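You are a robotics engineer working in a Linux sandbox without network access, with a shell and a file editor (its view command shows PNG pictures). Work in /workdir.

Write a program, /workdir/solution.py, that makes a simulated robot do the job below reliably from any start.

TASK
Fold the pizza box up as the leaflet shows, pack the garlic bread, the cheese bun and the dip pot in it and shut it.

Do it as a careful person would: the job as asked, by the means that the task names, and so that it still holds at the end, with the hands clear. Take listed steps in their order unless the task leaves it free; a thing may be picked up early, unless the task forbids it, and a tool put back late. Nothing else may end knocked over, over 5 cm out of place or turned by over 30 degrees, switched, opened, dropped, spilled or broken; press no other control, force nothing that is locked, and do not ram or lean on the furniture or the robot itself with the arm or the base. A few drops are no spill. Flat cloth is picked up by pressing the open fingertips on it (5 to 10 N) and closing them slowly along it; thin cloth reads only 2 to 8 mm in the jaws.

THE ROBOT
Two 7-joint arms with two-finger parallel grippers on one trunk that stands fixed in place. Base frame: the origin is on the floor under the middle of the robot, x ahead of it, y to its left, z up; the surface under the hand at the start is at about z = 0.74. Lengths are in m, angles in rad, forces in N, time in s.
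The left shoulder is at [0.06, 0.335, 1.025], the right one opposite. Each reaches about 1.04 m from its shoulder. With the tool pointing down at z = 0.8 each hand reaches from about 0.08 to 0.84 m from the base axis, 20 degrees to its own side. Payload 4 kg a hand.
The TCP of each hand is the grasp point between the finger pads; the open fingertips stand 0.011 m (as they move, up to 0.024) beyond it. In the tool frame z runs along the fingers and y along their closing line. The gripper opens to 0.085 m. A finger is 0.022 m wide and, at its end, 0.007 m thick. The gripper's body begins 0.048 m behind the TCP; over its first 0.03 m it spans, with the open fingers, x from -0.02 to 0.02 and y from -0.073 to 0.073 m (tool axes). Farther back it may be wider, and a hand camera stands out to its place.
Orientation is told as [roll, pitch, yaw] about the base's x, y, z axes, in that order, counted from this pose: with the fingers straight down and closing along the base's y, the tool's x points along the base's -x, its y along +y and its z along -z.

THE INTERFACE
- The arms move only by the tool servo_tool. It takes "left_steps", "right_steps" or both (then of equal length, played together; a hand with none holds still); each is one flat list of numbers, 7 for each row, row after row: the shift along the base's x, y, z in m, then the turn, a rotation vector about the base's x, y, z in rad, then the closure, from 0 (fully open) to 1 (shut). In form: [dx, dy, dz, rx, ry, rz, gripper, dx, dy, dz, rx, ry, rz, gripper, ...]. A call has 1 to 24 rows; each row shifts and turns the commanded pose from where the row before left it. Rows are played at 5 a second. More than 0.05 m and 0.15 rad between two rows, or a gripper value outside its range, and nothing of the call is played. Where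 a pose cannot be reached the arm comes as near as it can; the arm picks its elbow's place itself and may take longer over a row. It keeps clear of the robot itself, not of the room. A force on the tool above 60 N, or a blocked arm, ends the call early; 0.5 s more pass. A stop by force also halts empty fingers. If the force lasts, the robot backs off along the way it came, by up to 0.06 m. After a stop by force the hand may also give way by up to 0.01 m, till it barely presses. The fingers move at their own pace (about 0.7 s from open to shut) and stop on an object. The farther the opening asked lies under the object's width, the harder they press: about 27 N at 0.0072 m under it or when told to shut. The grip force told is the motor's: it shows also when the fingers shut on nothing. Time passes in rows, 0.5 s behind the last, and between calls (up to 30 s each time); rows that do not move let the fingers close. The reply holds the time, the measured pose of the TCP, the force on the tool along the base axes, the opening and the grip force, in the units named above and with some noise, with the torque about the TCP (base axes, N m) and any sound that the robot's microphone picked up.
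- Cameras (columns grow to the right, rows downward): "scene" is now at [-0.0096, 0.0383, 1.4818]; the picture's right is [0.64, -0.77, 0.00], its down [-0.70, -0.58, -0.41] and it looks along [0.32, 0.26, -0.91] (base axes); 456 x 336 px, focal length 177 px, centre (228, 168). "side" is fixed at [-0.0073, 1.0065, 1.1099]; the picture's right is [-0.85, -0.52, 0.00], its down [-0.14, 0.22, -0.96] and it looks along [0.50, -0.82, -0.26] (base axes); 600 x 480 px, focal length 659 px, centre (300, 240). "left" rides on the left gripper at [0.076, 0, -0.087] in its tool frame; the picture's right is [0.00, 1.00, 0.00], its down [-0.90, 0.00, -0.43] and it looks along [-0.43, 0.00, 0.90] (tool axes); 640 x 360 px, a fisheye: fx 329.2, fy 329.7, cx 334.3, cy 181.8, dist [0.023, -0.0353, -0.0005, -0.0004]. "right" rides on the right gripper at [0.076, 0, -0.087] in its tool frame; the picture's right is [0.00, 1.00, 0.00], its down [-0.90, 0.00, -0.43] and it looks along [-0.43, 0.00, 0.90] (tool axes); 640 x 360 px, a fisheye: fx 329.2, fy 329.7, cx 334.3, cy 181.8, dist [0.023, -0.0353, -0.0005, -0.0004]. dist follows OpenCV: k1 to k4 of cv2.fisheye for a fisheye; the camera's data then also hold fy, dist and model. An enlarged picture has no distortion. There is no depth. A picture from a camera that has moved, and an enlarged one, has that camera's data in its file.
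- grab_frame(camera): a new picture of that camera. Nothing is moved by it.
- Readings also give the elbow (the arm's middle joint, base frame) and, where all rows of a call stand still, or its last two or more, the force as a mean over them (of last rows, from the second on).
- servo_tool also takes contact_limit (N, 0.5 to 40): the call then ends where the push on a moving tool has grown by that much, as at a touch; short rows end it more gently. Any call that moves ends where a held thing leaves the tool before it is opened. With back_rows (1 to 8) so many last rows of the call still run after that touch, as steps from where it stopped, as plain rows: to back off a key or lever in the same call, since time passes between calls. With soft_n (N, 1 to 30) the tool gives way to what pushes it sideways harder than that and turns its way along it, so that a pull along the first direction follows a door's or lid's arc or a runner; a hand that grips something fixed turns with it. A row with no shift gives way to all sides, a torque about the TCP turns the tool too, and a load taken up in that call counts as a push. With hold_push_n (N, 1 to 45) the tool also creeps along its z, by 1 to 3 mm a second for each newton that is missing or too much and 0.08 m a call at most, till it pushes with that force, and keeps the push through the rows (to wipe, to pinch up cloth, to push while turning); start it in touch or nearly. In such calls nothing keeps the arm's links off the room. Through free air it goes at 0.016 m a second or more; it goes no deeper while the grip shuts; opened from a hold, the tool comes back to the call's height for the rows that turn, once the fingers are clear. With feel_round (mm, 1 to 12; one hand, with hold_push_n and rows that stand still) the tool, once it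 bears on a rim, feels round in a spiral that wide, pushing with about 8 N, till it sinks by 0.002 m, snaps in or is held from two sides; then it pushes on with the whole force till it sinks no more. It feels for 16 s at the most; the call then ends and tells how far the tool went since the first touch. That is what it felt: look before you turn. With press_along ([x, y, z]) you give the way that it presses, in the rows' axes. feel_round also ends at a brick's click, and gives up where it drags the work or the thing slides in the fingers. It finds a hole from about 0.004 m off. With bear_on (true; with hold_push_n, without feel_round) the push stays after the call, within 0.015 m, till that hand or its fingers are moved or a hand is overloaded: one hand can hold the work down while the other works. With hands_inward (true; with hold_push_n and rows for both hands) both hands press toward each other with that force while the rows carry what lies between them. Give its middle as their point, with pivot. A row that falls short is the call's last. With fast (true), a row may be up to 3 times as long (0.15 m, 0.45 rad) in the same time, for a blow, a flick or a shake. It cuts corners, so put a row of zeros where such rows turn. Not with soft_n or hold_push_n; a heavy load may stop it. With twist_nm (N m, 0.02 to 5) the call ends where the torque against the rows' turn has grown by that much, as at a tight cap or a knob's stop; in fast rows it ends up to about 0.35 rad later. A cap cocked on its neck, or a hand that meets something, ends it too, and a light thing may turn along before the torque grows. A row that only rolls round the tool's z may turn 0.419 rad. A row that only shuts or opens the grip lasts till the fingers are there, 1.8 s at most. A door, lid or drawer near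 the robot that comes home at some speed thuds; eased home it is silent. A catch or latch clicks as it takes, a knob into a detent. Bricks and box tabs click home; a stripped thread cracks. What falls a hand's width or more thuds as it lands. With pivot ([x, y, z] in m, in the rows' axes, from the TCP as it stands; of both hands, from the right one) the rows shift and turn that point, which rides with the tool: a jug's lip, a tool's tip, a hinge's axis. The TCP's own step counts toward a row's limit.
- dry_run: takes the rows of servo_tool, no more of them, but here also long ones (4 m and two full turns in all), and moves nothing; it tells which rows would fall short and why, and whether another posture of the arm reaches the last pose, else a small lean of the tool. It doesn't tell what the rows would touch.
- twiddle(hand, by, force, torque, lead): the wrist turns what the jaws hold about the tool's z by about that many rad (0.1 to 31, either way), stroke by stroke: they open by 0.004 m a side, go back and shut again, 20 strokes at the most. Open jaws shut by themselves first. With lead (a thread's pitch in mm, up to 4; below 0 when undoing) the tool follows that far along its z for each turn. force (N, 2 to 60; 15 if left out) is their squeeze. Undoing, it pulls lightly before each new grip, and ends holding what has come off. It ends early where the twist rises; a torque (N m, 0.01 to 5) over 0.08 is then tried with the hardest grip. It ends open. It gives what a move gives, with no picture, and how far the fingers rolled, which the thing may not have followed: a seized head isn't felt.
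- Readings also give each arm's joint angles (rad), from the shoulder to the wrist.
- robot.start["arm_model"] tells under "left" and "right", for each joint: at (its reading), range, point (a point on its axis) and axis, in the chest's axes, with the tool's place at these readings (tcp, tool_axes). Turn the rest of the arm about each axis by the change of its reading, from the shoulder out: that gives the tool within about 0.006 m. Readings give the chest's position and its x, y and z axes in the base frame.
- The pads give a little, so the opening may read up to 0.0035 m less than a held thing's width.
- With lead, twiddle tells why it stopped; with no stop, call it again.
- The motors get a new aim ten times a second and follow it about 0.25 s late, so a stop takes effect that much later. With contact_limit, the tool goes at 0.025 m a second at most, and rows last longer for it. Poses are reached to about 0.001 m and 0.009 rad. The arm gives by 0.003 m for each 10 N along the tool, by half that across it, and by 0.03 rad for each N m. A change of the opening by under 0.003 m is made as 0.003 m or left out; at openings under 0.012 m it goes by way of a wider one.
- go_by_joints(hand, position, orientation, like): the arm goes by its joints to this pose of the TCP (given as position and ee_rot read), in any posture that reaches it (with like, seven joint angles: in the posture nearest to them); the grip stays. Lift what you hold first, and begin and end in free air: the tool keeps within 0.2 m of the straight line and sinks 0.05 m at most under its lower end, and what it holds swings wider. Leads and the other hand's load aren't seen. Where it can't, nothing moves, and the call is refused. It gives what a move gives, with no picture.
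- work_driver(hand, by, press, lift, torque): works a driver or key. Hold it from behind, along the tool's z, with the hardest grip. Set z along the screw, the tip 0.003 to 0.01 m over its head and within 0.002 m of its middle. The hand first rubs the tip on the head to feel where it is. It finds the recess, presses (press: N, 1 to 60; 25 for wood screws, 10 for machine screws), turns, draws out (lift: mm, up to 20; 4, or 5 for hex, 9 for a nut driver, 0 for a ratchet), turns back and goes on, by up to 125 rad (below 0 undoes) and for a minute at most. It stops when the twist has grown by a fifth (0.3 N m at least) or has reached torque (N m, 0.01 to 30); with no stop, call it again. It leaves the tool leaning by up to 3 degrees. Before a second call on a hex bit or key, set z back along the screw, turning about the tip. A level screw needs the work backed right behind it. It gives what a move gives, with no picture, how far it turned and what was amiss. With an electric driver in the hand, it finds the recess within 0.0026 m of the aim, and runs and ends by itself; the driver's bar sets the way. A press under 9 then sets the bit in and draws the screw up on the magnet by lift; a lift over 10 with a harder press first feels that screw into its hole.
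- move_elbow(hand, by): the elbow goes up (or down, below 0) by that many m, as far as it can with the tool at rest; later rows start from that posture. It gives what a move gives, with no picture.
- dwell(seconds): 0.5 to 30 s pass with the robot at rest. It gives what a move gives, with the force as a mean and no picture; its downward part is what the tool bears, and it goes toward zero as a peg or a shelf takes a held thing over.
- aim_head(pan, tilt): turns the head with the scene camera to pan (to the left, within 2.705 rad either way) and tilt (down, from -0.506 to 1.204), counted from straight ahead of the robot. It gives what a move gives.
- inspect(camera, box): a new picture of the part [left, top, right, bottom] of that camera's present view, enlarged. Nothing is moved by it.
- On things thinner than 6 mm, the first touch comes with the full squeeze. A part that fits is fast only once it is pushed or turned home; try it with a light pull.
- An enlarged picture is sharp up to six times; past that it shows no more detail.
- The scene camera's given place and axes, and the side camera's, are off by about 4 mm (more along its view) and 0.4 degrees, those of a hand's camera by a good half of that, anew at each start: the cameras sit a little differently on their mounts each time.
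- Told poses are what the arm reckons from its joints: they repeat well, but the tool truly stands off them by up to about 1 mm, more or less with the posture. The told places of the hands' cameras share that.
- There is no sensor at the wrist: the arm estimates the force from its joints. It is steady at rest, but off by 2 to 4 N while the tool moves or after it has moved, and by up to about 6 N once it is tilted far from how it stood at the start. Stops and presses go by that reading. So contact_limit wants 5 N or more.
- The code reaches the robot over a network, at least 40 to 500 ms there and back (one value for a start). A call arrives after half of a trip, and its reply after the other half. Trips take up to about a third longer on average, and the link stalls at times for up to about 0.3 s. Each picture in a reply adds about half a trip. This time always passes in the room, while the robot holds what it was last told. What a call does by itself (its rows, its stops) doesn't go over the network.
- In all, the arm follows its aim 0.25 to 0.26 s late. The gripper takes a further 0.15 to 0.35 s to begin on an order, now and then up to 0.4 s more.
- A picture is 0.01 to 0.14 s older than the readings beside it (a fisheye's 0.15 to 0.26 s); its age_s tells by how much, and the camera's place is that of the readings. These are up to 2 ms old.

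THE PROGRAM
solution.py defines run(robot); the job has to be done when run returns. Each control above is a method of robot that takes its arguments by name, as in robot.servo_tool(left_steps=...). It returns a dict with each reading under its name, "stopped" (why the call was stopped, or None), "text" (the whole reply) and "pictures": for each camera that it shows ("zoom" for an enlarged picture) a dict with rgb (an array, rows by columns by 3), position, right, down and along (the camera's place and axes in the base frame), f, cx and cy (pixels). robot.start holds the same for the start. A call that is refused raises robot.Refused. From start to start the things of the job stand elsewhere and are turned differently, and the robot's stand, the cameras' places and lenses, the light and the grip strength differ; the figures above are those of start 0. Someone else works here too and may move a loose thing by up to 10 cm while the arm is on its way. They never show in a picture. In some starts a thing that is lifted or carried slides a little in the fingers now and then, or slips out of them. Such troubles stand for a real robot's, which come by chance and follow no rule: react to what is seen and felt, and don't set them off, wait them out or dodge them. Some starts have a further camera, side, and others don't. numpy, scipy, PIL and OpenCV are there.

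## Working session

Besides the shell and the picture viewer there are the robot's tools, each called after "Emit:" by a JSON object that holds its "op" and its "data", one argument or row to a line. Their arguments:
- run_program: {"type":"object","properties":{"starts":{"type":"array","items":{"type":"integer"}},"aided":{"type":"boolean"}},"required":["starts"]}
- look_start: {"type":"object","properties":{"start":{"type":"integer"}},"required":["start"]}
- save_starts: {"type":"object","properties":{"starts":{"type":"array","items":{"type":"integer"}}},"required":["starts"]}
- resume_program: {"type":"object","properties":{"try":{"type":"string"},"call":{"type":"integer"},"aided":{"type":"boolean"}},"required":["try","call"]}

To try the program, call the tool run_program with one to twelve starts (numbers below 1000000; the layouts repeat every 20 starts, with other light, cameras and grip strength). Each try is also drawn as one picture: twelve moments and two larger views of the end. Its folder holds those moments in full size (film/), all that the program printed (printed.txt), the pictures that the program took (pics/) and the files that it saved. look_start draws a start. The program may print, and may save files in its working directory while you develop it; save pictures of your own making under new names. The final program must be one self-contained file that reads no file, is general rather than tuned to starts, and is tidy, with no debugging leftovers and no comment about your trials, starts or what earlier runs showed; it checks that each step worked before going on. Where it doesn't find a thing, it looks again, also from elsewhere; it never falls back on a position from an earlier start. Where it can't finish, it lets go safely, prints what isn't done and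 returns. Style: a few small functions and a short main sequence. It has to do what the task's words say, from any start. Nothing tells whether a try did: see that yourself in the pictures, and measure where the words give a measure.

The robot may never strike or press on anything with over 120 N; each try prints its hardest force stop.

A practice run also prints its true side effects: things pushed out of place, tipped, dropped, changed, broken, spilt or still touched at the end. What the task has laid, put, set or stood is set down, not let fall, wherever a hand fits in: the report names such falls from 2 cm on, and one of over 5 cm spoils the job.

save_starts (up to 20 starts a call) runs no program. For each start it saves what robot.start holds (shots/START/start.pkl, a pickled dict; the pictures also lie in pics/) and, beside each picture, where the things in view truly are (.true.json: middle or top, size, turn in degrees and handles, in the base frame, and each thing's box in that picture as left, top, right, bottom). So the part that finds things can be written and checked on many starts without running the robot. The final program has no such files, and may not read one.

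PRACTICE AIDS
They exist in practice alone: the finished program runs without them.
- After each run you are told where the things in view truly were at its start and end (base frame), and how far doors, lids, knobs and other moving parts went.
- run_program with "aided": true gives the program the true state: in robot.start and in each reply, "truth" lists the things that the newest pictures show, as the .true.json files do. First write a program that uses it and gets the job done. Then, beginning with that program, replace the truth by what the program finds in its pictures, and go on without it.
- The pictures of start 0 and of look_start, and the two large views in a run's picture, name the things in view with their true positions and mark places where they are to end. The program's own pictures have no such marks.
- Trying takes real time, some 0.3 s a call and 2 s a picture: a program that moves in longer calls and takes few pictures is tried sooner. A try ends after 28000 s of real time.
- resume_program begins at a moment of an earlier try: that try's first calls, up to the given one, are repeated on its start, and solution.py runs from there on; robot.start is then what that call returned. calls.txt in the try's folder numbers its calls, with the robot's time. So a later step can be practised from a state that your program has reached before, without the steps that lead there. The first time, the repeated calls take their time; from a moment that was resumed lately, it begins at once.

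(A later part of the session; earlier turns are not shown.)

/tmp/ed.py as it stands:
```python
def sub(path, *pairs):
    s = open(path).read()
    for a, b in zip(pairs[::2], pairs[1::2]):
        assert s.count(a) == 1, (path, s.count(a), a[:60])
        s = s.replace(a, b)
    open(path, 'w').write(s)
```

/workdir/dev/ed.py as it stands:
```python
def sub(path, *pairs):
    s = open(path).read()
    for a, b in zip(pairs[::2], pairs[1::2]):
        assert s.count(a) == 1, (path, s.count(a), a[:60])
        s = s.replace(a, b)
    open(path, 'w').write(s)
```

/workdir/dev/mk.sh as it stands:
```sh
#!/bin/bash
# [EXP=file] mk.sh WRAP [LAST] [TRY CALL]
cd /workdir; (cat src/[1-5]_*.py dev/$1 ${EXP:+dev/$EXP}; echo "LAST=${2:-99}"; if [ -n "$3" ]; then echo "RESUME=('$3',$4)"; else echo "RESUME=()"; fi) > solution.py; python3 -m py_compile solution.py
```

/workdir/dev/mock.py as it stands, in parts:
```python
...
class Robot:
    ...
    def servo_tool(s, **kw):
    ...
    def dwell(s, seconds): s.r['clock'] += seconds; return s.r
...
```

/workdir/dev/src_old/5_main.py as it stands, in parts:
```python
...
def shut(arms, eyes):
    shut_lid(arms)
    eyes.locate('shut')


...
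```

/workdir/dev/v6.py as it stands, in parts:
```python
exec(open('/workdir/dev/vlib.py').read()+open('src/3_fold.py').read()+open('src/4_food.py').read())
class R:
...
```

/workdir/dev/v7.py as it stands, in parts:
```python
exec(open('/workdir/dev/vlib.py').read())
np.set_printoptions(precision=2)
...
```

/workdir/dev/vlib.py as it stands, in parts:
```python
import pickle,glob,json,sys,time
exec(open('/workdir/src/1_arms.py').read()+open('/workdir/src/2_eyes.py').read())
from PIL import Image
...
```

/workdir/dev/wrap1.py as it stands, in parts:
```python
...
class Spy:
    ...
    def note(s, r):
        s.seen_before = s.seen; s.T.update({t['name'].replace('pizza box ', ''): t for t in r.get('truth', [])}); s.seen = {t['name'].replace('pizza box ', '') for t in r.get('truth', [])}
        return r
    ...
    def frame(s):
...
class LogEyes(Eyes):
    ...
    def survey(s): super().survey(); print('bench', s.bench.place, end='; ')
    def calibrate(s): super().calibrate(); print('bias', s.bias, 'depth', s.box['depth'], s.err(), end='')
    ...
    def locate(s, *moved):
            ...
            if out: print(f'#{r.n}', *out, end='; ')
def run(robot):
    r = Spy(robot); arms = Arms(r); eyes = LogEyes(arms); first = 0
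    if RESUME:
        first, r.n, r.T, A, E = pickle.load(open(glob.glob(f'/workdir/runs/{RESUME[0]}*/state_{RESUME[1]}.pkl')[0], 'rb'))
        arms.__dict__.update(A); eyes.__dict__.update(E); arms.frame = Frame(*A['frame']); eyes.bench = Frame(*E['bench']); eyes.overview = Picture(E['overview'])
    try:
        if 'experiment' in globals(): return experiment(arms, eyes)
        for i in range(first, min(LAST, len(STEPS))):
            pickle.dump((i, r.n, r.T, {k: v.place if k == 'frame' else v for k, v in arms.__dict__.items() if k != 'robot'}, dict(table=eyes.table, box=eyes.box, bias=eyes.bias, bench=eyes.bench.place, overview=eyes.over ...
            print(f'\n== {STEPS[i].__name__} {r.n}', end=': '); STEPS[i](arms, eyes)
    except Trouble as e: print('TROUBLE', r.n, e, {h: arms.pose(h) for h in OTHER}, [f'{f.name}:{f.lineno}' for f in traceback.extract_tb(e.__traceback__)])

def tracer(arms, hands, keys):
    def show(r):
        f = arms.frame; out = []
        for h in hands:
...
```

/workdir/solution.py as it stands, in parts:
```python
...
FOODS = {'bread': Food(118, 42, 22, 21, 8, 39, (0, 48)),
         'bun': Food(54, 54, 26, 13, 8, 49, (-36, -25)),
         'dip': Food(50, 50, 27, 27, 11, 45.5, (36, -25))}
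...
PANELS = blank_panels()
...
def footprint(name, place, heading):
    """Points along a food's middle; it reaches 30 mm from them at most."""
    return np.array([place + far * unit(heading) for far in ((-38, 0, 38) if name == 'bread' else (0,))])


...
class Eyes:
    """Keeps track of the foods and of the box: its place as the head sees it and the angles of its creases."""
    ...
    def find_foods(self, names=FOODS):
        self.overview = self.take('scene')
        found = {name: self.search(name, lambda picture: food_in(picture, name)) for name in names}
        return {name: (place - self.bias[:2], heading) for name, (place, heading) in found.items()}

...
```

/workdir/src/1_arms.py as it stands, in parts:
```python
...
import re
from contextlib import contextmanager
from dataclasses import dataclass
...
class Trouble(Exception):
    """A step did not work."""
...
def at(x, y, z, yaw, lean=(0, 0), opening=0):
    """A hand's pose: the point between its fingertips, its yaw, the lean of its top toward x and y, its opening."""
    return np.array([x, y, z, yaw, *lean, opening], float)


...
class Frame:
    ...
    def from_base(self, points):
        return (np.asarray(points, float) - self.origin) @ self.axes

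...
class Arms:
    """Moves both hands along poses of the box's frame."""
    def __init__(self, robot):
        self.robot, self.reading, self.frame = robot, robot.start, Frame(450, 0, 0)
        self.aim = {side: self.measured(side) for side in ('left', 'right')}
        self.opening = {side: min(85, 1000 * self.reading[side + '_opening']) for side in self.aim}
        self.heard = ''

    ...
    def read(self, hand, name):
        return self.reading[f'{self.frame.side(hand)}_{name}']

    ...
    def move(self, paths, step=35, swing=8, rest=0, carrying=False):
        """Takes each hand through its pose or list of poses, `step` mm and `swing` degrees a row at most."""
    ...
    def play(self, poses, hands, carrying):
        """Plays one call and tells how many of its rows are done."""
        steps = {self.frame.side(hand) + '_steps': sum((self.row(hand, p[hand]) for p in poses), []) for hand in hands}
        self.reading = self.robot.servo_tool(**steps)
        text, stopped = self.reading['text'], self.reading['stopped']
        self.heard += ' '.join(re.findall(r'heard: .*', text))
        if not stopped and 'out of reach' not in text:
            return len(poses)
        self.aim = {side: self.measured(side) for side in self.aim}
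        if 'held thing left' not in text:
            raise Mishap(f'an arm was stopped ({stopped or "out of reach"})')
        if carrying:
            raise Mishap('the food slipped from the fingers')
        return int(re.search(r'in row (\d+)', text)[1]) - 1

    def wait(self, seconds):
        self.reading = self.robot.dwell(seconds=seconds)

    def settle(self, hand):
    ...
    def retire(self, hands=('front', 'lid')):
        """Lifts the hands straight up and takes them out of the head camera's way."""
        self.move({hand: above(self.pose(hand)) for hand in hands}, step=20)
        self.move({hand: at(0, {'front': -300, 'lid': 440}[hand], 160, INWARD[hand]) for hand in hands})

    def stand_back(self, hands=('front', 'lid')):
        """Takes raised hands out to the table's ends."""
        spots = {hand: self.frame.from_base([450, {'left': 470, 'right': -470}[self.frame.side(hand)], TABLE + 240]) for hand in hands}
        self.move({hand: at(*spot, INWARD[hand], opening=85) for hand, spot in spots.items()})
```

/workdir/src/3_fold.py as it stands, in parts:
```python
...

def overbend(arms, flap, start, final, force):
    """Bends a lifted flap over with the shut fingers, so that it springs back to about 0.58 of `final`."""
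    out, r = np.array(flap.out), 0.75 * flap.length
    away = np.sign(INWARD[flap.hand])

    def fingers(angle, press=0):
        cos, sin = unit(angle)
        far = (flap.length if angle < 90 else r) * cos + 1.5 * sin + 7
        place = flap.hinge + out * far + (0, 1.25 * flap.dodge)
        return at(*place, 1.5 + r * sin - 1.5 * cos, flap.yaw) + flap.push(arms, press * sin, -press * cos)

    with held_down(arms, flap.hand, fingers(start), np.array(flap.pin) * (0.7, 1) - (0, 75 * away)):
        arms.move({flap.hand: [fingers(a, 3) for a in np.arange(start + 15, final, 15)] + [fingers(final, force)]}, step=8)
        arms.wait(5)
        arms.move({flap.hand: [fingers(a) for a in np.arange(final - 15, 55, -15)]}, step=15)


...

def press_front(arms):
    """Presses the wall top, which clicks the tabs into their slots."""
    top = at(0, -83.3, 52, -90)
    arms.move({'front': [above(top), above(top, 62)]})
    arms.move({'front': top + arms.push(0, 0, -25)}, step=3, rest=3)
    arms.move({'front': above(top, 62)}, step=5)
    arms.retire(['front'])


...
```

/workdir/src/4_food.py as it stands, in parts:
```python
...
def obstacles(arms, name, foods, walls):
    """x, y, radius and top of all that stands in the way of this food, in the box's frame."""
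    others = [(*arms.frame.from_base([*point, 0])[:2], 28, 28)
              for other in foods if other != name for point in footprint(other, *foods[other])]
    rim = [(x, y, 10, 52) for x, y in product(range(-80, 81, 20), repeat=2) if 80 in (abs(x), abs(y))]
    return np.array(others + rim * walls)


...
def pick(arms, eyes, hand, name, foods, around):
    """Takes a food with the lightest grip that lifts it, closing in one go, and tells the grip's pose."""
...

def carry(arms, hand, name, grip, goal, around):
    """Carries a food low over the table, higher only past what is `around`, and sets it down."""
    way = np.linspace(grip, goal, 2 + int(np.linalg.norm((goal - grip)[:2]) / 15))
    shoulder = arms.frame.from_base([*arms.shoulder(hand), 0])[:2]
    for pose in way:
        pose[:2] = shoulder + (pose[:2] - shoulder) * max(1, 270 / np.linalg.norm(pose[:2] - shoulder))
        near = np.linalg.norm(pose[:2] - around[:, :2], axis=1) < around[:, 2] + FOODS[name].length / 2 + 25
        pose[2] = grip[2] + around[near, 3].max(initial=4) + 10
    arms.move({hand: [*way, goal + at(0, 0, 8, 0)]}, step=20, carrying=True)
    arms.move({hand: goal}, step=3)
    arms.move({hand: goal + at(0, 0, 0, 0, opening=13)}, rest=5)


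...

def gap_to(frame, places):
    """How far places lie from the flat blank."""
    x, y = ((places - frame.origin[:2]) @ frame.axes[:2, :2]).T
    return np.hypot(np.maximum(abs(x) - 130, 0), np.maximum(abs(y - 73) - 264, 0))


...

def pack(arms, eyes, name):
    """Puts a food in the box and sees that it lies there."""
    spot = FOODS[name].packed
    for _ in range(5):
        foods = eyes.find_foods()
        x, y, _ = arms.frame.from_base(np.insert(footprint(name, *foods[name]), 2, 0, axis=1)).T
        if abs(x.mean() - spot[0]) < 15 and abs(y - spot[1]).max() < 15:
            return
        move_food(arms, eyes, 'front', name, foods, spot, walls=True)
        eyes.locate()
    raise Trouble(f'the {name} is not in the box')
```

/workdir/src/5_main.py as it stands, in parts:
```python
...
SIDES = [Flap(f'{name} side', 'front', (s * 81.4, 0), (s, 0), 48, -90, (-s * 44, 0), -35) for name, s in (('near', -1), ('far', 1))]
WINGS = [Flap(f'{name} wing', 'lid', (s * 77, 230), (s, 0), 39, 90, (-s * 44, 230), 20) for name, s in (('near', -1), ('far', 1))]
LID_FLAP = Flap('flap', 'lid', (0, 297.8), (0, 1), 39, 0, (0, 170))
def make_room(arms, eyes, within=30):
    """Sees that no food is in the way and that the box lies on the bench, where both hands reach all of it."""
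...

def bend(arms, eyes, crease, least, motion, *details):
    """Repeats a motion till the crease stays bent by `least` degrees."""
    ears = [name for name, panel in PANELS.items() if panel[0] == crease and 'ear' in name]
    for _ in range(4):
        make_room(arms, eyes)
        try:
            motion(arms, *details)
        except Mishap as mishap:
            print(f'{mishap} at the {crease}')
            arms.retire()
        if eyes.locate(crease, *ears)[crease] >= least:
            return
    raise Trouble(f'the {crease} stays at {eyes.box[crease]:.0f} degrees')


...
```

Emit:
{"op": "run_program", "data": {
  "starts": [5,0,13,16],
  "aided": true
}}

```text
start 5: the program ran to its end; ended at 907 s after 463 calls; force stops 0; side effects: none; picture: runs/071_start5/film.png
truly, at the start (base frame, m): pizza box middle [0.664, -0.052, 0.741], turned -180.0 degrees; garlic bread middle [0.465, 0.168, 0.751], turned 45.0 degrees; pizza box inside top [0.664, -0.054, 0.743], turned -180.0 degrees; cheese bun middle [0.464, -0.123, 0.753], turned 86.0 degrees; dip pot middle [0.429, -0.321, 0.753], turned -31.0 degrees; pizza box right lid wing middle [0.569, -0.272, 0.741], turned to 0.0 degrees (shut 90.0, open 0.0); pizza box lid flap middle [0.666, -0.369, 0.741], turned to 0.0 degrees (shut 90.0, open 0.0); pizza box lid middle [0.665, -0.268, 0.741], turned to 0.0 degrees (shut 90.0, open 0.0); pizza box right back ear middle [0.559, -0.163, 0.741], turned to 0.0 degrees (shut 90.0, open 0.0); pizza box right front ear middle [0.557, 0.06, 0.741], turned to -0.0 degrees (shut 90.0, open 0.0); pizza box left lid wing middle [0.761, -0.271, 0.741], turned to 0.0 degrees (shut 90.0, open 0.0); pizza box back wall middle [0.664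, -0.163, 0.741], turned to -0.0 degrees (shut 90.0, open 0.0); pizza box right side middle [0.558, -0.053, 0.741], turned to 0.0 degrees (shut 90.0, open 0.0); pizza box inner wall middle [0.662, 0.113, 0.741], turned to 0.0 degrees (shut 90.0, open 0.0); pizza box wall top middle [0.663, 0.086, 0.741], turned to -0.0 degrees (shut 90.0, open 0.0); pizza box front wall middle [0.663, 0.059, 0.741], turned to -0.0 degrees (shut 90.0, open 0.0)
truly, at the end (base frame, m): pizza box middle [0.536, 0.084, 0.741], turned -177.0 degrees; garlic bread middle [0.544, 0.038, 0.754], turned 4.0 degrees; pizza box inside top [0.536, 0.082, 0.743], turned -177.0 degrees; cheese bun middle [0.5, 0.109, 0.756], turned 83.0 degrees; dip pot middle [0.572, 0.113, 0.756], turned -31.0 degrees; pizza box wall top middle [0.531, 0.167, 0.79], turned to 89.1 degrees (shut 90.0, open 0.0); pizza box front wall middle [0.531, 0.171, 0.766], turned to 89.4 degrees (shut 90.0, open 0.0); pizza box inner wall middle [0.531, 0.163, 0.766], turned to 90.1 degrees (shut 90.0, open 0.0); pizza box right front ear middle [0.478, 0.164, 0.766], turned to 89.6 degrees (shut 90.0, open 0.0); pizza box lid flap middle [0.531, 0.159, 0.769], turned to 86.7 degrees (shut 90.0, open 0.0); pizza box left front ear middle [0.583, 0.17, 0.766], turned to 89.6 degrees (shut 90.0, open 0.0); pizza box lid middle [0.536, 0.077, 0.789], turned to 92.9 degrees (shut 90.0, open 0.0); pizza box right side middle [0.454, 0.079, 0.766], turned to 89.2 degrees (shut 90.0, open 0.0); pizza box right lid wing middle [0.46, 0.076, 0.77], turned to 93.9 degrees (shut 90.0, open 0.0); pizza box left lid wing middle [0.611, 0.084, 0.77], turned to 95.0 degrees (shut 90.0, open 0.0); pizza box left side middle [0.617,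 0.089, 0.766], turned to 89.3 degrees (shut 90.0, open 0.0)
truly, parts that move: pizza box right lid wing turns from 90 (shut) to 0 (open) degrees: 0 at the start, 0 to 161.4 on the way, 93.9 at the end; pizza box lid flap turns from 90 (shut) to 0 (open) degrees: 0 at the start, 0 to 121.8 on the way, 86.7 at the end; pizza box lid turns from 90 (shut) to 0 (open) degrees: 0 at the start, -1 to 92.9 on the way, 92.9 at the end; pizza box right back ear turns from 90 (shut) to 0 (open) degrees: 0 at the start, -28.1 to 157.4 on the way, 89.4 at the end; pizza box right front ear turns from 90 (shut) to 0 (open) degrees: -0 at the start, -28.2 to 155.7 on the way, 89.6 at the end; pizza box left lid wing turns from 90 (shut) to 0 (open) degrees: 0 at the start, 0 to 163.7 on the way, 95 at the end; pizza box back wall turns from 90 (shut) to 0 (open) degrees: -0 at the start, -0.1 to 90.7 on the way, 87.4 at the end; pizza box right side turns from 90 (shut) to 0 (open) degrees: 0 at the start, 0 to 146.9 on the way, 89.2 at the end

== lay_out 0: bench [ 545.   80. -180.]; #8 d[126 125   0] err[ 7.6 -6.1 -0.6]; !15 stopped in row 4 (left hand): HTL; #22 f bread 0.02 g1.0; #40 f bun 0.02 g0.6; #59 l dip 0.03 g7.8; #78 f dip 0.00 g7.6; #90 d[126 125   0] err[ 7.8 -6.8 -0.6]; #98 d[18 14  0] err[ 8.  -6.4 -0.5]; #105 err[ 7.2 -6.9 -0.5]; bias [ 8.5  7.  -0.9] depth -7.0 err[-0.4  0.   0.3]
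== fold_sides 116: #131 ns=54; #143 ns=83 nfe=-12 nbe=-11; #158 fs=58; #170 fs=87 ffe=-14 fbe=-14; 
== fold_front_ears 170: #182 ffe=89; #194 nfe=91; #206 d[ 4 -1 -2] ns=84; #218 d[-5 -3  3] fs=86; 
== fold_front 218: #235 front=56/49; 
== lock_front 235: !245 stopped in row 3 (left hand): HTL; #264 front=92 top=89/77 inner=90/102; !266 heard: click, click; #271 front=92; 
== fold_back_ears 271: #283 fbe=92; #295 nbe=92; 
== fold_wings 295: #310 nw=54; #322 nw=92; #337 fw=54; #349 fw=96; #364 flap=60; 
== fold_back 364: #381 err[ 0.1 -1.7  0.8] back=36; 
== pack_food 381:   under bread [-4.5  1. ]
#393 f bread 0.04 g0.9; #401 err[ 0.1 -1.7  0.9]; #416 f bun 0.01 g0.7; #423 err[ 0.1 -1.7  0.9]; #436 f dip 0.00 g6.7; #444 err[ 0.1 -1.7  1. ]; 
== shut_box 445: !453 stopped in row 4 (right hand): HTL; #463 top=98/89 lid=88/93 flap=109/87 nw=119/94 nbe=104/89 fbe=100/89;

start 0: the program ran to its end; ended at 986 s after 478 calls; force stops 0; side effects: none; picture: runs/071_start0/film.png
truly, at the start (base frame, m): pizza box middle [0.465, 0.181, 0.741], turned -19.0 degrees; garlic bread middle [0.289, 0.276, 0.751], turned -94.0 degrees; pizza box inside top [0.466, 0.183, 0.743], turned -19.0 degrees; cheese bun middle [0.244, 0.143, 0.753], turned -46.0 degrees; dip pot middle [0.306, -0.038, 0.753], turned 166.0 degrees; pizza box lid flap middle [0.569, 0.481, 0.741], turned to 0.0 degrees (shut 90.0, open 0.0); pizza box left lid wing middle [0.447, 0.42, 0.741], turned to 0.0 degrees (shut 90.0, open 0.0); pizza box lid middle [0.536, 0.386, 0.741], turned to 0.0 degrees (shut 90.0, open 0.0); pizza box right lid wing middle [0.627, 0.357, 0.741], turned to 0.0 degrees (shut 90.0, open 0.0); pizza box inner wall middle [0.411, 0.025, 0.741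], turned to 0.0 degrees (shut 90.0, open 0.0); pizza box wall top middle [0.42, 0.051, 0.741], turned to -0.0 degrees (shut 90.0, open 0.0); pizza box front wall middle [0.429, 0.076, 0.741], turned to -0.0 degrees (shut 90.0, open 0.0); pizza box left front ear middle [0.329, 0.109, 0.741], turned to -0.0 degrees (shut 90.0, open 0.0); pizza box back wall middle [0.501, 0.286, 0.741], turned to -0.0 degrees (shut 90.0, open 0.0); pizza box left back ear middle [0.402, 0.32, 0.741], turned to 0.0 degrees (shut 90.0, open 0.0); pizza box right front ear middle [0.528, 0.04, 0.741], turned to -0.0 degrees (shut 90.0, open 0.0)
truly, at the end (base frame, m): pizza box middle [0.418, -0.078, 0.741], turned -1.0 degrees; garlic bread middle [0.424, -0.029, 0.754], turned -1.0 degrees; pizza box inside top [0.419, -0.077, 0.743], turned -1.0 degrees; cheese bun middle [0.385, -0.101, 0.756], turned -54.0 degrees; dip pot middle [0.456, -0.103, 0.756], turned 168.0 degrees; pizza box wall top middle [0.417, -0.162, 0.79], turned to 90.2 degrees (shut 90.0, open 0.0); pizza box front wall middle [0.416, -0.165, 0.766], turned to 89.4 degrees (shut 90.0, open 0.0); pizza box inner wall middle [0.417, -0.158, 0.766], turned to 89.0 degrees (shut 90.0, open 0.0); pizza box lid flap middle [0.417, -0.154, 0.77], turned to 86.9 degrees (shut 90.0, open 0.0); pizza box right front ear middle [0.469, -0.163, 0.766], turned to 89.6 degrees (shut 90.0, open 0.0); pizza box left front ear middle [0.364, -0.161, 0.766], turned to 89.6 degrees (shut 90.0, open 0.0); pizza box lid middle [0.419, -0.071, 0.789], turned to 92.7 degrees (shut 90.0, open 0.0); pizza box right lid wing middle [0.494, -0.076, 0.771], turned to 96.1 degrees (shut 90.0, open 0.0); pizza box right side middle [0.5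, -0.08, 0.766], turned to 89.4 degrees (shut 90.0, open 0.0); pizza box left lid wing middle [0.343, -0.073, 0.771], turned to 95.7 degrees (shut 90.0, open 0.0); pizza box left side middle [0.337, -0.077, 0.766], turned to 89.3 degrees (shut 90.0, open 0.0)
truly, parts that move: pizza box lid flap turns from 90 (shut) to 0 (open) degrees: 0 at the start, 0 to 118.4 on the way, 86.9 at the end; pizza box left lid wing turns from 90 (shut) to 0 (open) degrees: 0 at the start, 0 to 164.1 on the way, 95.7 at the end; pizza box lid turns from 90 (shut) to 0 (open) degrees: 0 at the start, -0.6 to 92.7 on the way, 92.7 at the end; pizza box right lid wing turns from 90 (shut) to 0 (open) degrees: 0 at the start, 0 to 164.8 on the way, 96.1 at the end; pizza box inner wall turns from 90 (shut) to 0 (open) degrees: 0 at the start, 0 to 107.5 on the way, 89 at the end; pizza box wall top turns from 90 (shut) to 0 (open) degrees: -0 at the start, -0 to 97.7 on the way, 90.2 at the end; pizza box front wall turns from 90 (shut) to 0 (open) degrees: -0 at the start, -0 to 90.7 on the way, 89.4 at the end; pizza box left front ear turns from 90 (shut) to 0 (open) degrees: -0 at the start, -35.8 to 153.4 on the way, 89.6 at the end

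== lay_out 0: bench [420. -80.   0.]; #8 d[ 46 257 -19] err[ 1.8 -3.9  0.2]; #21 f dip 0.01 g5.4; #40 f bun 0.02 g1.4; !42 stopped in row 13 (right hand): HTL; the food slipped from the fingers; looking again
#60 f bun 0.02 g1.8; #78 f bread 0.01 g1.2; #90 d[ 46 257 -19] err[ 1.6 -3.4  0.1]; #98 d[10 28 -4] err[ 0.8 -3.4  0.1]; #105 d[ 2  4 -1] err[ 0.7 -3.5  0.2]; bias [ 0.1 -4.6  0.1] depth -0.5 err[0.6 1.2 0.1]
== fold_sides 116: #131 ns=58; #143 ns=86 nfe=-14 nbe=-14; #158 fs=61; #170 err[0.8 1.6 0.2] fs=90 ffe=-27 fbe=-28; 
== fold_front_ears 170: #182 err[1.1 1.7 0.2] ffe=96/91; #194 nfe=98/89; #206 d[ 5 -1  2] err[ 0.1  1.5 -0. ] ns=86; #218 d[-4 -2 -2] err[0.8 1.6 0.1] fs=90; 
== fold_front 218: #235 err[0.1 2.3 0.1] front=56/49 top=0/9; 
== lock_front 235: !242 stopped in row 5 (right hand): HTL; !246 stopped in row 3 (right hand): HTL; #263 err[0.9 2.4 0.2] front=89 top=89/78 inner=90/101; !265 heard: click, click; #270 err[0.9 1.4 0.1] front=91; 
== fold_back_ears 270: #282 err[0.9 1.4 0.1] fbe=93; #294 err[0.7 1.4 0.1] nbe=92; 
== fold_wings 294: #309 nw=56; #321 nw=96; #336 fw=59; #348 fw=96; #363 err[0.7 1.9 0. ] flap=62/59; 
== fold_back 363: #380 err[ 1.1  2.1 -0.1] back=40; 
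== pack_food 380: #392 f bread 0.01 g1.5; !393 stopped in row 19 (right hand): HTL; the food slipped from the fingers; looking again
#398 err[ 1.1  2.1 -0.1]; !404 stopped in row 4 (right hand): HTL; #411 f bread 0.01 g1.6; #418 err[ 1.1  2.1 -0.1]; #431 f bun 0.02 g0.7; #439 err[ 1.1  2.1 -0.2]; #452 f dip 0.00 g6.1; #460 err[ 0.8  2.1 -0.2]; 
== shut_box 461: #478 err[ 1.3  4.1 -0. ] lid=88/93 flap=75/87 nw=112/96 fbe=104/89;

start 13: the program ran to its end; ended at 1035 s after 437 calls; force stops 0; side effects: none; picture: runs/071_start13/film.png
truly, at the start (base frame, m): pizza box middle [0.601, -0.115, 0.741], turned 164.0 degrees; garlic bread middle [0.468, 0.137, 0.751], turned -71.0 degrees; pizza box inside top [0.6, -0.117, 0.743], turned 164.0 degrees; cheese bun middle [0.426, 0.003, 0.753], turned 141.0 degrees; dip pot middle [0.4, -0.163, 0.753], turned -101.0 degrees; pizza box right front ear middle [0.529, 0.021, 0.741], turned to -0.0 degrees (shut 90.0, open 0.0); pizza box inner wall middle [0.645, 0.044, 0.741], turned to 0.0 degrees (shut 90.0, open 0.0); pizza box right back ear middle [0.469, -0.193, 0.741], turned to 0.0 degrees (shut 90.0, open 0.0); pizza box wall top middle [0.638, 0.018, 0.741], turned to -0.0 degrees (shut 90.0, open 0.0); pizza box front wall middle [0.63, -0.009, 0.741], turned to -0.0 degrees (shut 90.0, open 0.0); pizza box right lid wing middle [0.449, -0.301, 0.741], turned to 0.0 degrees (shut 90.0, open 0.0); pizza box right side middle [0.499, -0.087, 0.741], turned to 0.0 degrees (shut 90.0, open 0.0); pizza box back wall middle [0.571, -0.222, 0.741], turned to -0.0 degrees (shut 90.0, open 0.0); pizza box lid middle [0.542, -0.324, 0.741], turned to 0.0 degrees (shut 90.0, open 0.0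); pizza box left front ear middle [0.732, -0.036, 0.741], turned to -0.0 degrees (shut 90.0, open 0.0); pizza box lid flap middle [0.515, -0.421, 0.741], turned to 0.0 degrees (shut 90.0, open 0.0)
truly, at the end (base frame, m): pizza box middle [0.495, 0.091, 0.741], turned 179.0 degrees; garlic bread middle [0.5, 0.043, 0.754], turned 180.0 degrees; pizza box inside top [0.495, 0.09, 0.743], turned 179.0 degrees; cheese bun middle [0.462, 0.116, 0.756], turned 142.0 degrees; dip pot middle [0.533, 0.115, 0.756], turned -101.0 degrees; pizza box wall top middle [0.496, 0.175, 0.79], turned to 88.7 degrees (shut 90.0, open 0.0); pizza box front wall middle [0.496, 0.178, 0.766], turned to 89.4 degrees (shut 90.0, open 0.0); pizza box inner wall middle [0.496, 0.171, 0.766], turned to 90.4 degrees (shut 90.0, open 0.0); pizza box lid flap middle [0.496, 0.167, 0.77], turned to 87.0 degrees (shut 90.0, open 0.0); pizza box right front ear middle [0.444, 0.176, 0.766], turned to 89.6 degrees (shut 90.0, open 0.0); pizza box left front ear middle [0.549, 0.174, 0.766], turned to 89.6 degrees (shut 90.0, open 0.0); pizza box lid middle [0.495, 0.084, 0.789], turned to 92.6 degrees (shut 90.0, open 0.0); pizza box right lid wing middle [0.419, 0.089, 0.771], turned to 94.3 degrees (shut 90.0, open 0.0); pizza box right side middle [0.413, 0.093, 0.766], turned to 89.2 degrees (shut 90.0, open 0.0); pizza box left lid wing middle [0.57, 0.086, 0.771], turned to 95.0 degrees (shut 90.0, open 0.0); pizza box left side middle [0.577, 0.09, 0.766], turned to 89.2 degrees (shut 90.0, open 0.0)
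truly, parts that move: pizza box right front ear turns from 90 (shut) to 0 (open) degrees: -0 at the start, -31.1 to 155.4 on the way, 89.6 at the end; pizza box inner wall turns from 90 (shut) to 0 (open) degrees: 0 at the start, 0 to 109.4 on the way, 90.4 at the end; pizza box right back ear turns from 90 (shut) to 0 (open) degrees: 0 at the start, -31 to 157.7 on the way, 89.4 at the end; pizza box wall top turns from 90 (shut) to 0 (open) degrees: -0 at the start, -0 to 98.2 on the way, 88.7 at the end; pizza box front wall turns from 90 (shut) to 0 (open) degrees: -0 at the start, -0 to 90.6 on the way, 89.4 at the end; pizza box right lid wing turns from 90 (shut) to 0 (open) degrees: 0 at the start, 0 to 161.1 on the way, 94.3 at the end; pizza box right side turns from 90 (shut) to 0 (open) degrees: 0 at the start, 0 to 147.5 on the way, 89.2 at the end; pizza box back wall turns from 90 (shut) to 0 (open) degrees: -0 at the start, -0.1 to 90.6 on the way, 87.4 at the end

== lay_out 0: bench [ 480.   80. -180.]; #7 d[109 202 -16] err[-8.7  9.6 -0.3]; #22 f bread 0.02 g1.6; #40 f bun 0.01 g1.3; #59 f dip 0.01 g7.0; #70 d[109 202 -16] err[-9.  10.2 -0.2]; #78 d[28 18 -6] err[-9.9  8.4 -0. ]; #85 d[12  2 -3] err[-10.6   7.6  -0.1]; bias [-10.3  -6.6  -0.3] depth 5.0 err[-0.6  0.6  0.2]
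== fold_sides 96: #111 ns=58; #123 ns=86 nfe=-14 nbe=-13; #138 fs=60; #150 fs=88 ffe=-15 fbe=-17; 
== fold_front_ears 150: #162 ffe=90; #174 nfe=90; #186 ns=86; #198 d[-5 -2  3] fs=88; 
== fold_front 198: #215 front=56/50 top=0/10; 
== lock_front 215: #241 front=88 top=90/76 inner=90/103; !243 heard: click, click; #248 front=89; 
== fold_back_ears 248: #260 fbe=95; #272 nbe=91; 
== fold_wings 272: #287 nw=56; #299 nw=95; #314 err[0.1 1.7 0.2] fw=54; #326 fw=95; #341 flap=60; 
== fold_back 341: #358 back=40; 
== pack_food 358:   under bread [-4.7 -1.4]
#370 f bread 0.01 g1.2; #391 f bun 0.02 g1.8; #412 f dip 0.01 g8.5; 
== shut_box 420: #437 err[0.4 2.1 0.1] top=98/89 lid=88/93 flap=74/87 nw=115/94 fbe=104/89;

start 16: the program ran to its end; ended at 465 s after 250 calls; force stops 0; side effects: none; picture: runs/071_start16/film.png
truly, at the start (base frame, m): pizza box middle [0.423, -0.126, 0.741], turned 165.0 degrees; garlic bread middle [0.322, 0.117, 0.751], turned 102.0 degrees; pizza box inside top [0.422, -0.128, 0.743], turned 165.0 degrees; cheese bun middle [0.239, -0.111, 0.753], turned -23.0 degrees; dip pot middle [0.212, -0.236, 0.753], turned 104.0 degrees; pizza box inner wall middle [0.466, 0.033, 0.741], turned to 0.0 degrees (shut 90.0, open 0.0); pizza box wall top middle [0.459, 0.007, 0.741], turned to -0.0 degrees (shut 90.0, open 0.0); pizza box front wall middle [0.452, -0.019, 0.741], turned to -0.0 degrees (shut 90.0, open 0.0); pizza box right front ear middle [0.35, 0.01, 0.741], turned to -0.0 degrees (shut 90.0, open 0.0); pizza box left front ear middle [0.554, -0.045, 0.741], turned to -0.0 degrees (shut 90.0, open 0.0); pizza box right side middle [0.321, -0.099, 0.741], turned to 0.0 degrees (shut 90.0, open 0.0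); pizza box left side middle [0.525, -0.154, 0.741], turned to 0.0 degrees (shut 90.0, open 0.0); pizza box left lid wing middle [0.458, -0.363, 0.741], turned to 0.0 degrees (shut 90.0, open 0.0); leaflet middle [0.714, -0.157, 0.873], turned -96.0 degrees; pizza box left back ear middle [0.496, -0.26, 0.741], turned to 0.0 degrees (shut 90.0, open 0.0); pizza box lid middle [0.367, -0.335, 0.741], turned to 0.0 degrees (shut 90.0, open 0.0)
truly, at the end (base frame, m): pizza box middle [0.408, 0.092, 0.742], turned 179.0 degrees; garlic bread middle [0.331, 0.384, 0.751], turned 1.0 degrees; pizza box inside top [0.407, 0.09, 0.743], turned 179.0 degrees; cheese bun middle [0.315, 0.45, 0.753], turned -23.0 degrees; dip pot middle [0.449, 0.385, 0.753], turned 104.0 degrees; pizza box lid flap middle [0.401, -0.225, 0.742], turned to 0.0 degrees (shut 90.0, open 0.0); pizza box wall top middle [0.409, 0.175, 0.789], turned to 91.2 degrees (shut 90.0, open 0.0); pizza box front wall middle [0.409, 0.179, 0.766], turned to 89.4 degrees (shut 90.0, open 0.0); pizza box inner wall middle [0.409, 0.172, 0.766], turned to 88.0 degrees (shut 90.0, open 0.0); pizza box left front ear middle [0.461, 0.174, 0.765], turned to 89.6 degrees (shut 90.0, open 0.0); pizza box right front ear middle [0.357, 0.176, 0.766], turned to 89.6 degrees (shut 90.0, open 0.0); pizza box lid middle [0.403, -0.124, 0.741], turned to 0.0 degrees (shut 90.0, open 0.0); pizza box left lid wing middle [0.499, -0.129, 0.742], turned to 0.1 degrees (shut 90.0, open 0.0); pizza box right lid wing middle [0.308, -0.126, 0.742], turned to 0.1 degrees (shut 90.0, open 0.0); pizza box left side middle [0.489, 0.09, 0.766], turned to 90.3 degrees (shut 90.0, open 0.0); pizza box right side middle [0.326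, 0.093, 0.766], turned to 89.4 degrees (shut 90.0, open 0.0)
truly, parts that move: pizza box inner wall turns from 90 (shut) to 0 (open) degrees: 0 at the start, 0 to 108.2 on the way, 88 at the end; pizza box wall top turns from 90 (shut) to 0 (open) degrees: -0 at the start, -0 to 98 on the way, 91.2 at the end; pizza box front wall turns from 90 (shut) to 0 (open) degrees: -0 at the start, -0 to 90.6 on the way, 89.4 at the end; pizza box right front ear turns from 90 (shut) to 0 (open) degrees: -0 at the start, -45.5 to 154.2 on the way, 89.6 at the end; pizza box left front ear turns from 90 (shut) to 0 (open) degrees: -0 at the start, -67.2 to 155 on the way, 89.6 at the end; pizza box right side turns from 90 (shut) to 0 (open) degrees: 0 at the start, 0 to 151 on the way, 89.4 at the end; pizza box left side turns from 90 (shut) to 0 (open) degrees: 0 at the start, 0 to 157.5 on the way, 90.3 at the end; pizza box left lid wing turns from 90 (shut) to 0 (open) degrees: 0 at the start, 0 to 0.1 on the way, 0.1 at the end

== lay_out 0: bench [ 415.   80. -180.]; #8 d[ 14 215 -15] err[ 8.5  6.7 -0.4]; #21 f bread 0.04 g1.2; #39 f bun 0.02 g2.3; #58 f dip 0.00 g8.4; #70 d[ 14 215 -15] err[ 8.5  6.9 -0.3]; #78 d[12 19 -5] err[ 7.7  6.8 -0.2]; #85 d[ 5  3 -2] err[ 7.6  7.1 -0.3]; bias [ 7.7 -6.5 -0.4] depth -8.5 err[0.3 0.6 0.1]
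== fold_sides 96: #111 ns=56; #123 ns=86 nfe=-21 nbe=-21; #138 fs=58; #150 fs=91 ffe=-32 fbe=-33; 
== fold_front_ears 150: #162 ffe=90; #174 nfe=89; #186 d[ 4 -1 -2] ns=86; #198 d[-5 -2  2] fs=91; 
== fold_front 198: #215 front=56/49 top=0/9; 
== lock_front 215: !224 stopped in row 5 (left hand): HTL; !227 stopped in row 3 (left hand): HTL; !235 heard: click, click; #243 front=90; #250 front=90; TROUBLE 250 the front wall is not locked {'front': array([   0.6, -300. ,  160. ,  -89.8,   -0. ,   -0. ,    0. ]), 'lid': array([  1. , 443. , 160. ,  89.8,   0. ,  -0. ,   0. ])} ['run:1100', 'lock_front:972']
```

```bash
cd /workdir
python3 - <<'E'
import sys; sys.path.insert(0,'/workdir/dev')
from ed import sub
sub('src/1_arms.py','''        self.reading = self.robot.servo_tool(**steps)
        text, stopped = self.reading['text'], self.reading['stopped']
        self.heard += ' '.join(re.findall(r'heard: .*', text))
''','''        self.note(self.robot.servo_tool(**steps))
        text, stopped = self.reading['text'], self.reading['stopped']
''','''    def wait(self, seconds):
        self.reading = self.robot.dwell(seconds=seconds)
''','''    def note(self, reading):
        self.reading = reading
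        self.clicks += ' '.join(re.findall(r'heard: .*', reading['text'])).count('click')

    def wait(self, seconds):
        self.note(self.robot.dwell(seconds=seconds))
''',"self.heard = ''","self.clicks = 0",
'''    def stand_back(''','''    def let_go(self, hands=('front', 'lid')):
        self.move({hand: np.r_[self.pose(hand)[:6], min(85, self.pose(hand)[6] + 16)] for hand in hands}, rest=5)
        self.retire(hands)

    def stand_back(''')
sub('src/3_fold.py','''def press_front(arms):
    """Presses the wall top, which clicks the tabs into their slots."""
    top = at(0, -83.3, 52, -90)''','''def press_front(arms, x):
    """Presses the wall top, which clicks the tabs into their slots."""
    top = at(x, -83.3, 52, -90)''')
s=open('src/4_food.py').read()
a=s.index('def carry'); b=s.index('def gap_to(')
s=s[:a]+'''def carry(arms, hand, name, path, around):
    """Carries a food low over the table, higher only past what is `around`, and sets it down."""
    way = np.vstack([np.linspace(a, b, 2 + int(np.linalg.norm((b - a)[:2]) / 16))[1:] for a, b in zip(path, path[1:])])
    shoulder = arms.frame.from_base([*arms.shoulder(hand), 0])[:2]
    for pose in way:
        pose[:2] = shoulder + (pose[:2] - shoulder) * max(1, 270 / np.linalg.norm(pose[:2] - shoulder))
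        near = cdist(footprint(name, pose[:2], pose[3]), around[:, :2]).min(0) < around[:, 2] + 52
        pose[2] = path[0][2] + around[near, 3].max(initial=4) + 10
    arms.move({hand: [*way, path[-1] + at(0, 0, 8, 0)]}, step=20, carrying=True)
    arms.move({hand: path[-1]}, step=3)


def move_food(arms, eyes, hand, name, foods, spot, into_box=False):
    """Tries once to set a food down at `spot` of the box's frame."""
    around = obstacles(arms, name, foods, into_box)
    try:
        grip = pick(arms, eyes, hand, name, foods, around)
        goal = at(*spot, grip[2] + 3 * into_box + 0.5, 0, opening=grip[6])
        gate = [np.r_[goal[0], -165, goal[2:]]] if into_box and grip[1] < -165 else []
        carry(arms, hand, name, [grip, *gate, goal], around)
    except Mishap as mishap:
        print(f'{mishap}; looking again')
    arms.let_go([hand])


'''+s[b:]
a=s.index('def pack(')
s=s[:a]+'''def pack(arms, eyes, name):
    """Puts a food in the box till it is seen there: the bread along one end, the others in the other half."""
    for _ in range(6):
        foods = eyes.find_foods()
        lie = {other: (footprint(other, *food) - arms.frame.origin[:2]) @ arms.frame.axes[:2, :2] for other, food in foods.items()}
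        x, y = FOODS[name].packed
        if name != 'bread' and lie['bread'][1, 1] < 0:
            y = 8 - y
        inside = abs(lie[name]).max() < 64
        if inside and (abs(lie[name][:, 1]).min() > 34 if name == 'bread' else abs(lie[name][0, 0] - x) < 16 > abs(lie[name][0, 1] - 1.4 * y) - 12):
            return
        move_food(arms, eyes, 'front', name, foods, (x, y), into_box=True)
        eyes.locate()
    raise Trouble(f'the {name} is not in the box')


'''
s=s.replace("abs(lie[name][0, 0] - x) < 16 > abs(lie[name][0, 1] - 1.4 * y) - 12","all(abs(lie[name][0] - (x, 1.4 * y)) < (16, 28))")
open('src/4_food.py','w').write(s)
s=open('src/5_main.py').read()
a=s.index('def bend(')
s=s[:a]+'''def attempt(arms, motion, *details):
    try:
        motion(arms, *details)
    except Mishap as mishap:
        print(f'{mishap}; looking again')
        arms.let_go()


def bend(arms, eyes, crease, least, motion, *details, to=None):
    """Repeats a motion till the crease stays bent by `least` degrees; one that bends it `to` an angle goes further each time."""
    ears = [name for name, panel in PANELS.items() if panel[0] == crease and 'ear' in name]
    for more in (0, 3, 6, 8):
        make_room(arms, eyes)
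        attempt(arms, motion, *details, *([to + more] if to else []))
        if eyes.locate(crease, *ears)[crease] >= least:
            return
    raise Trouble(f'the {crease} stays at {eyes.box[crease]:.0f} degrees')


def lay_out(arms, eyes):
    arms.stand_back()
    eyes.survey()
    arms.frame = eyes.bench
    arms.retire(['front'])
    eyes.locate()
    make_room(arms, eyes, 12)
    eyes.calibrate()


def raise_sides(arms, eyes):
    for side in SIDES:
        bend(arms, eyes, side.name, 45, lift_flap, side)
        bend(arms, eyes, side.name, 81, overbend, side, 45, 15, to=side.overbend)


def turn_in_front_ears(arms, eyes):
    for name, side in (('far', 1), ('near', -1)):
        bend(arms, eyes, f'{name} front ear', 80, swing_ear, 'front', side, to=155)
    for side in SIDES:
        bend(arms, eyes, side.name, 81, overbend, side, 60, 6, to=94)


def raise_front_wall(arms, eyes):
    bend(arms, eyes, 'front', 38, raise_front)


def lock_front_wall(arms, eyes):
    clicks = arms.clicks
    eyes.box.update(front=90, top=90, inner=90)
    bend(arms, eyes, 'front', 80, roll_front)
    for x in (0, -45, 45):
        if arms.clicks < clicks + 2:
            attempt(arms, press_front, x)
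            eyes.locate()
    if arms.clicks == clicks:
        raise Trouble('the tabs do not click into their slots')


def turn_in_back_ears(arms, eyes):
    for name, side in (('far', 1), ('near', -1)):
        bend(arms, eyes, f'{name} back ear', 80, swing_ear, 'lid', side, to=155)


def raise_wings_and_flap(arms, eyes):
    for wing in WINGS:
        bend(arms, eyes, wing.name, 42, lift_flap, wing)
        bend(arms, eyes, wing.name, 91, overbend, wing, 45, 6, to=wing.overbend)
    bend(arms, eyes, 'flap', 45, lift_flap, LID_FLAP)


def raise_back_wall(arms, eyes):
    bend(arms, eyes, 'back', 25, raise_back, eyes.box['flap'])


def pack_food(arms, eyes):
    for name in FOODS:
        pack(arms, eyes, name)


def shut_box(arms, eyes):
    for _ in range(3):
        attempt(arms, shut_lid)
        arms.wait(5)
        eyes.box.update(back=90, lid=90, flap=90)
        box = eyes.locate('lid', 'back')
        if box['back'] + box['lid'] > 170:
            return
    raise Trouble('the lid does not stay shut')


STEPS = [lay_out, raise_sides, turn_in_front_ears, raise_front_wall, lock_front_wall,
         turn_in_back_ears, raise_wings_and_flap, raise_back_wall, pack_food, shut_box]
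'''
s=s.replace("to=side.overbend","to=153").replace("to=wing.overbend","to=164")
open('src/5_main.py','w').write(s)
sub('src/3_fold.py',"def overbend(arms, flap, start, final, force):","def overbend(arms, flap, start, force, final):")
open('src/6_run.py','w').write('''

def run(robot):
    arms = Arms(robot)
    eyes = Eyes(arms)
    for done, step in enumerate(STEPS):
        try:
            step(arms, eyes)
        except (Trouble, robot.Refused) as trouble:
            print(f'Stopped: {trouble}. Not done:', ', '.join(left.__name__.replace('_', ' ') for left in STEPS[done:]))
            with suppress(Trouble, robot.Refused):
                arms.let_go()
            return
    print('The box is folded, packed and shut.')
''')
sub('src/1_arms.py',"from contextlib import contextmanager","from contextlib import contextmanager, suppress")
open('dev/final.sh','w').write('#!/bin/bash\ncd /workdir; cat src/[1-6]_*.py > solution.py; python3 -m py_compile solution.py; wc -l solution.py\n')
E
chmod +x dev/final.sh; dev/mk.sh wrap1.py; python3 -m pyflakes solution.py 2>/dev/null | head
```

```text
(no output)
```

```bash
cd /workdir && python3 - <<'E'
import sys; sys.path.insert(0,'/workdir/dev')
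from ed import sub
sub('src/5_main.py','''        if arms.clicks < clicks + 2:
            attempt(arms, press_front, x)
            eyes.locate()
''','''        attempt(arms, press_front, x)
        eyes.locate()
        if arms.clicks >= clicks + 2:
            return
''')
E
dev/mk.sh wrap1.py && echo built
```

```text
built
```

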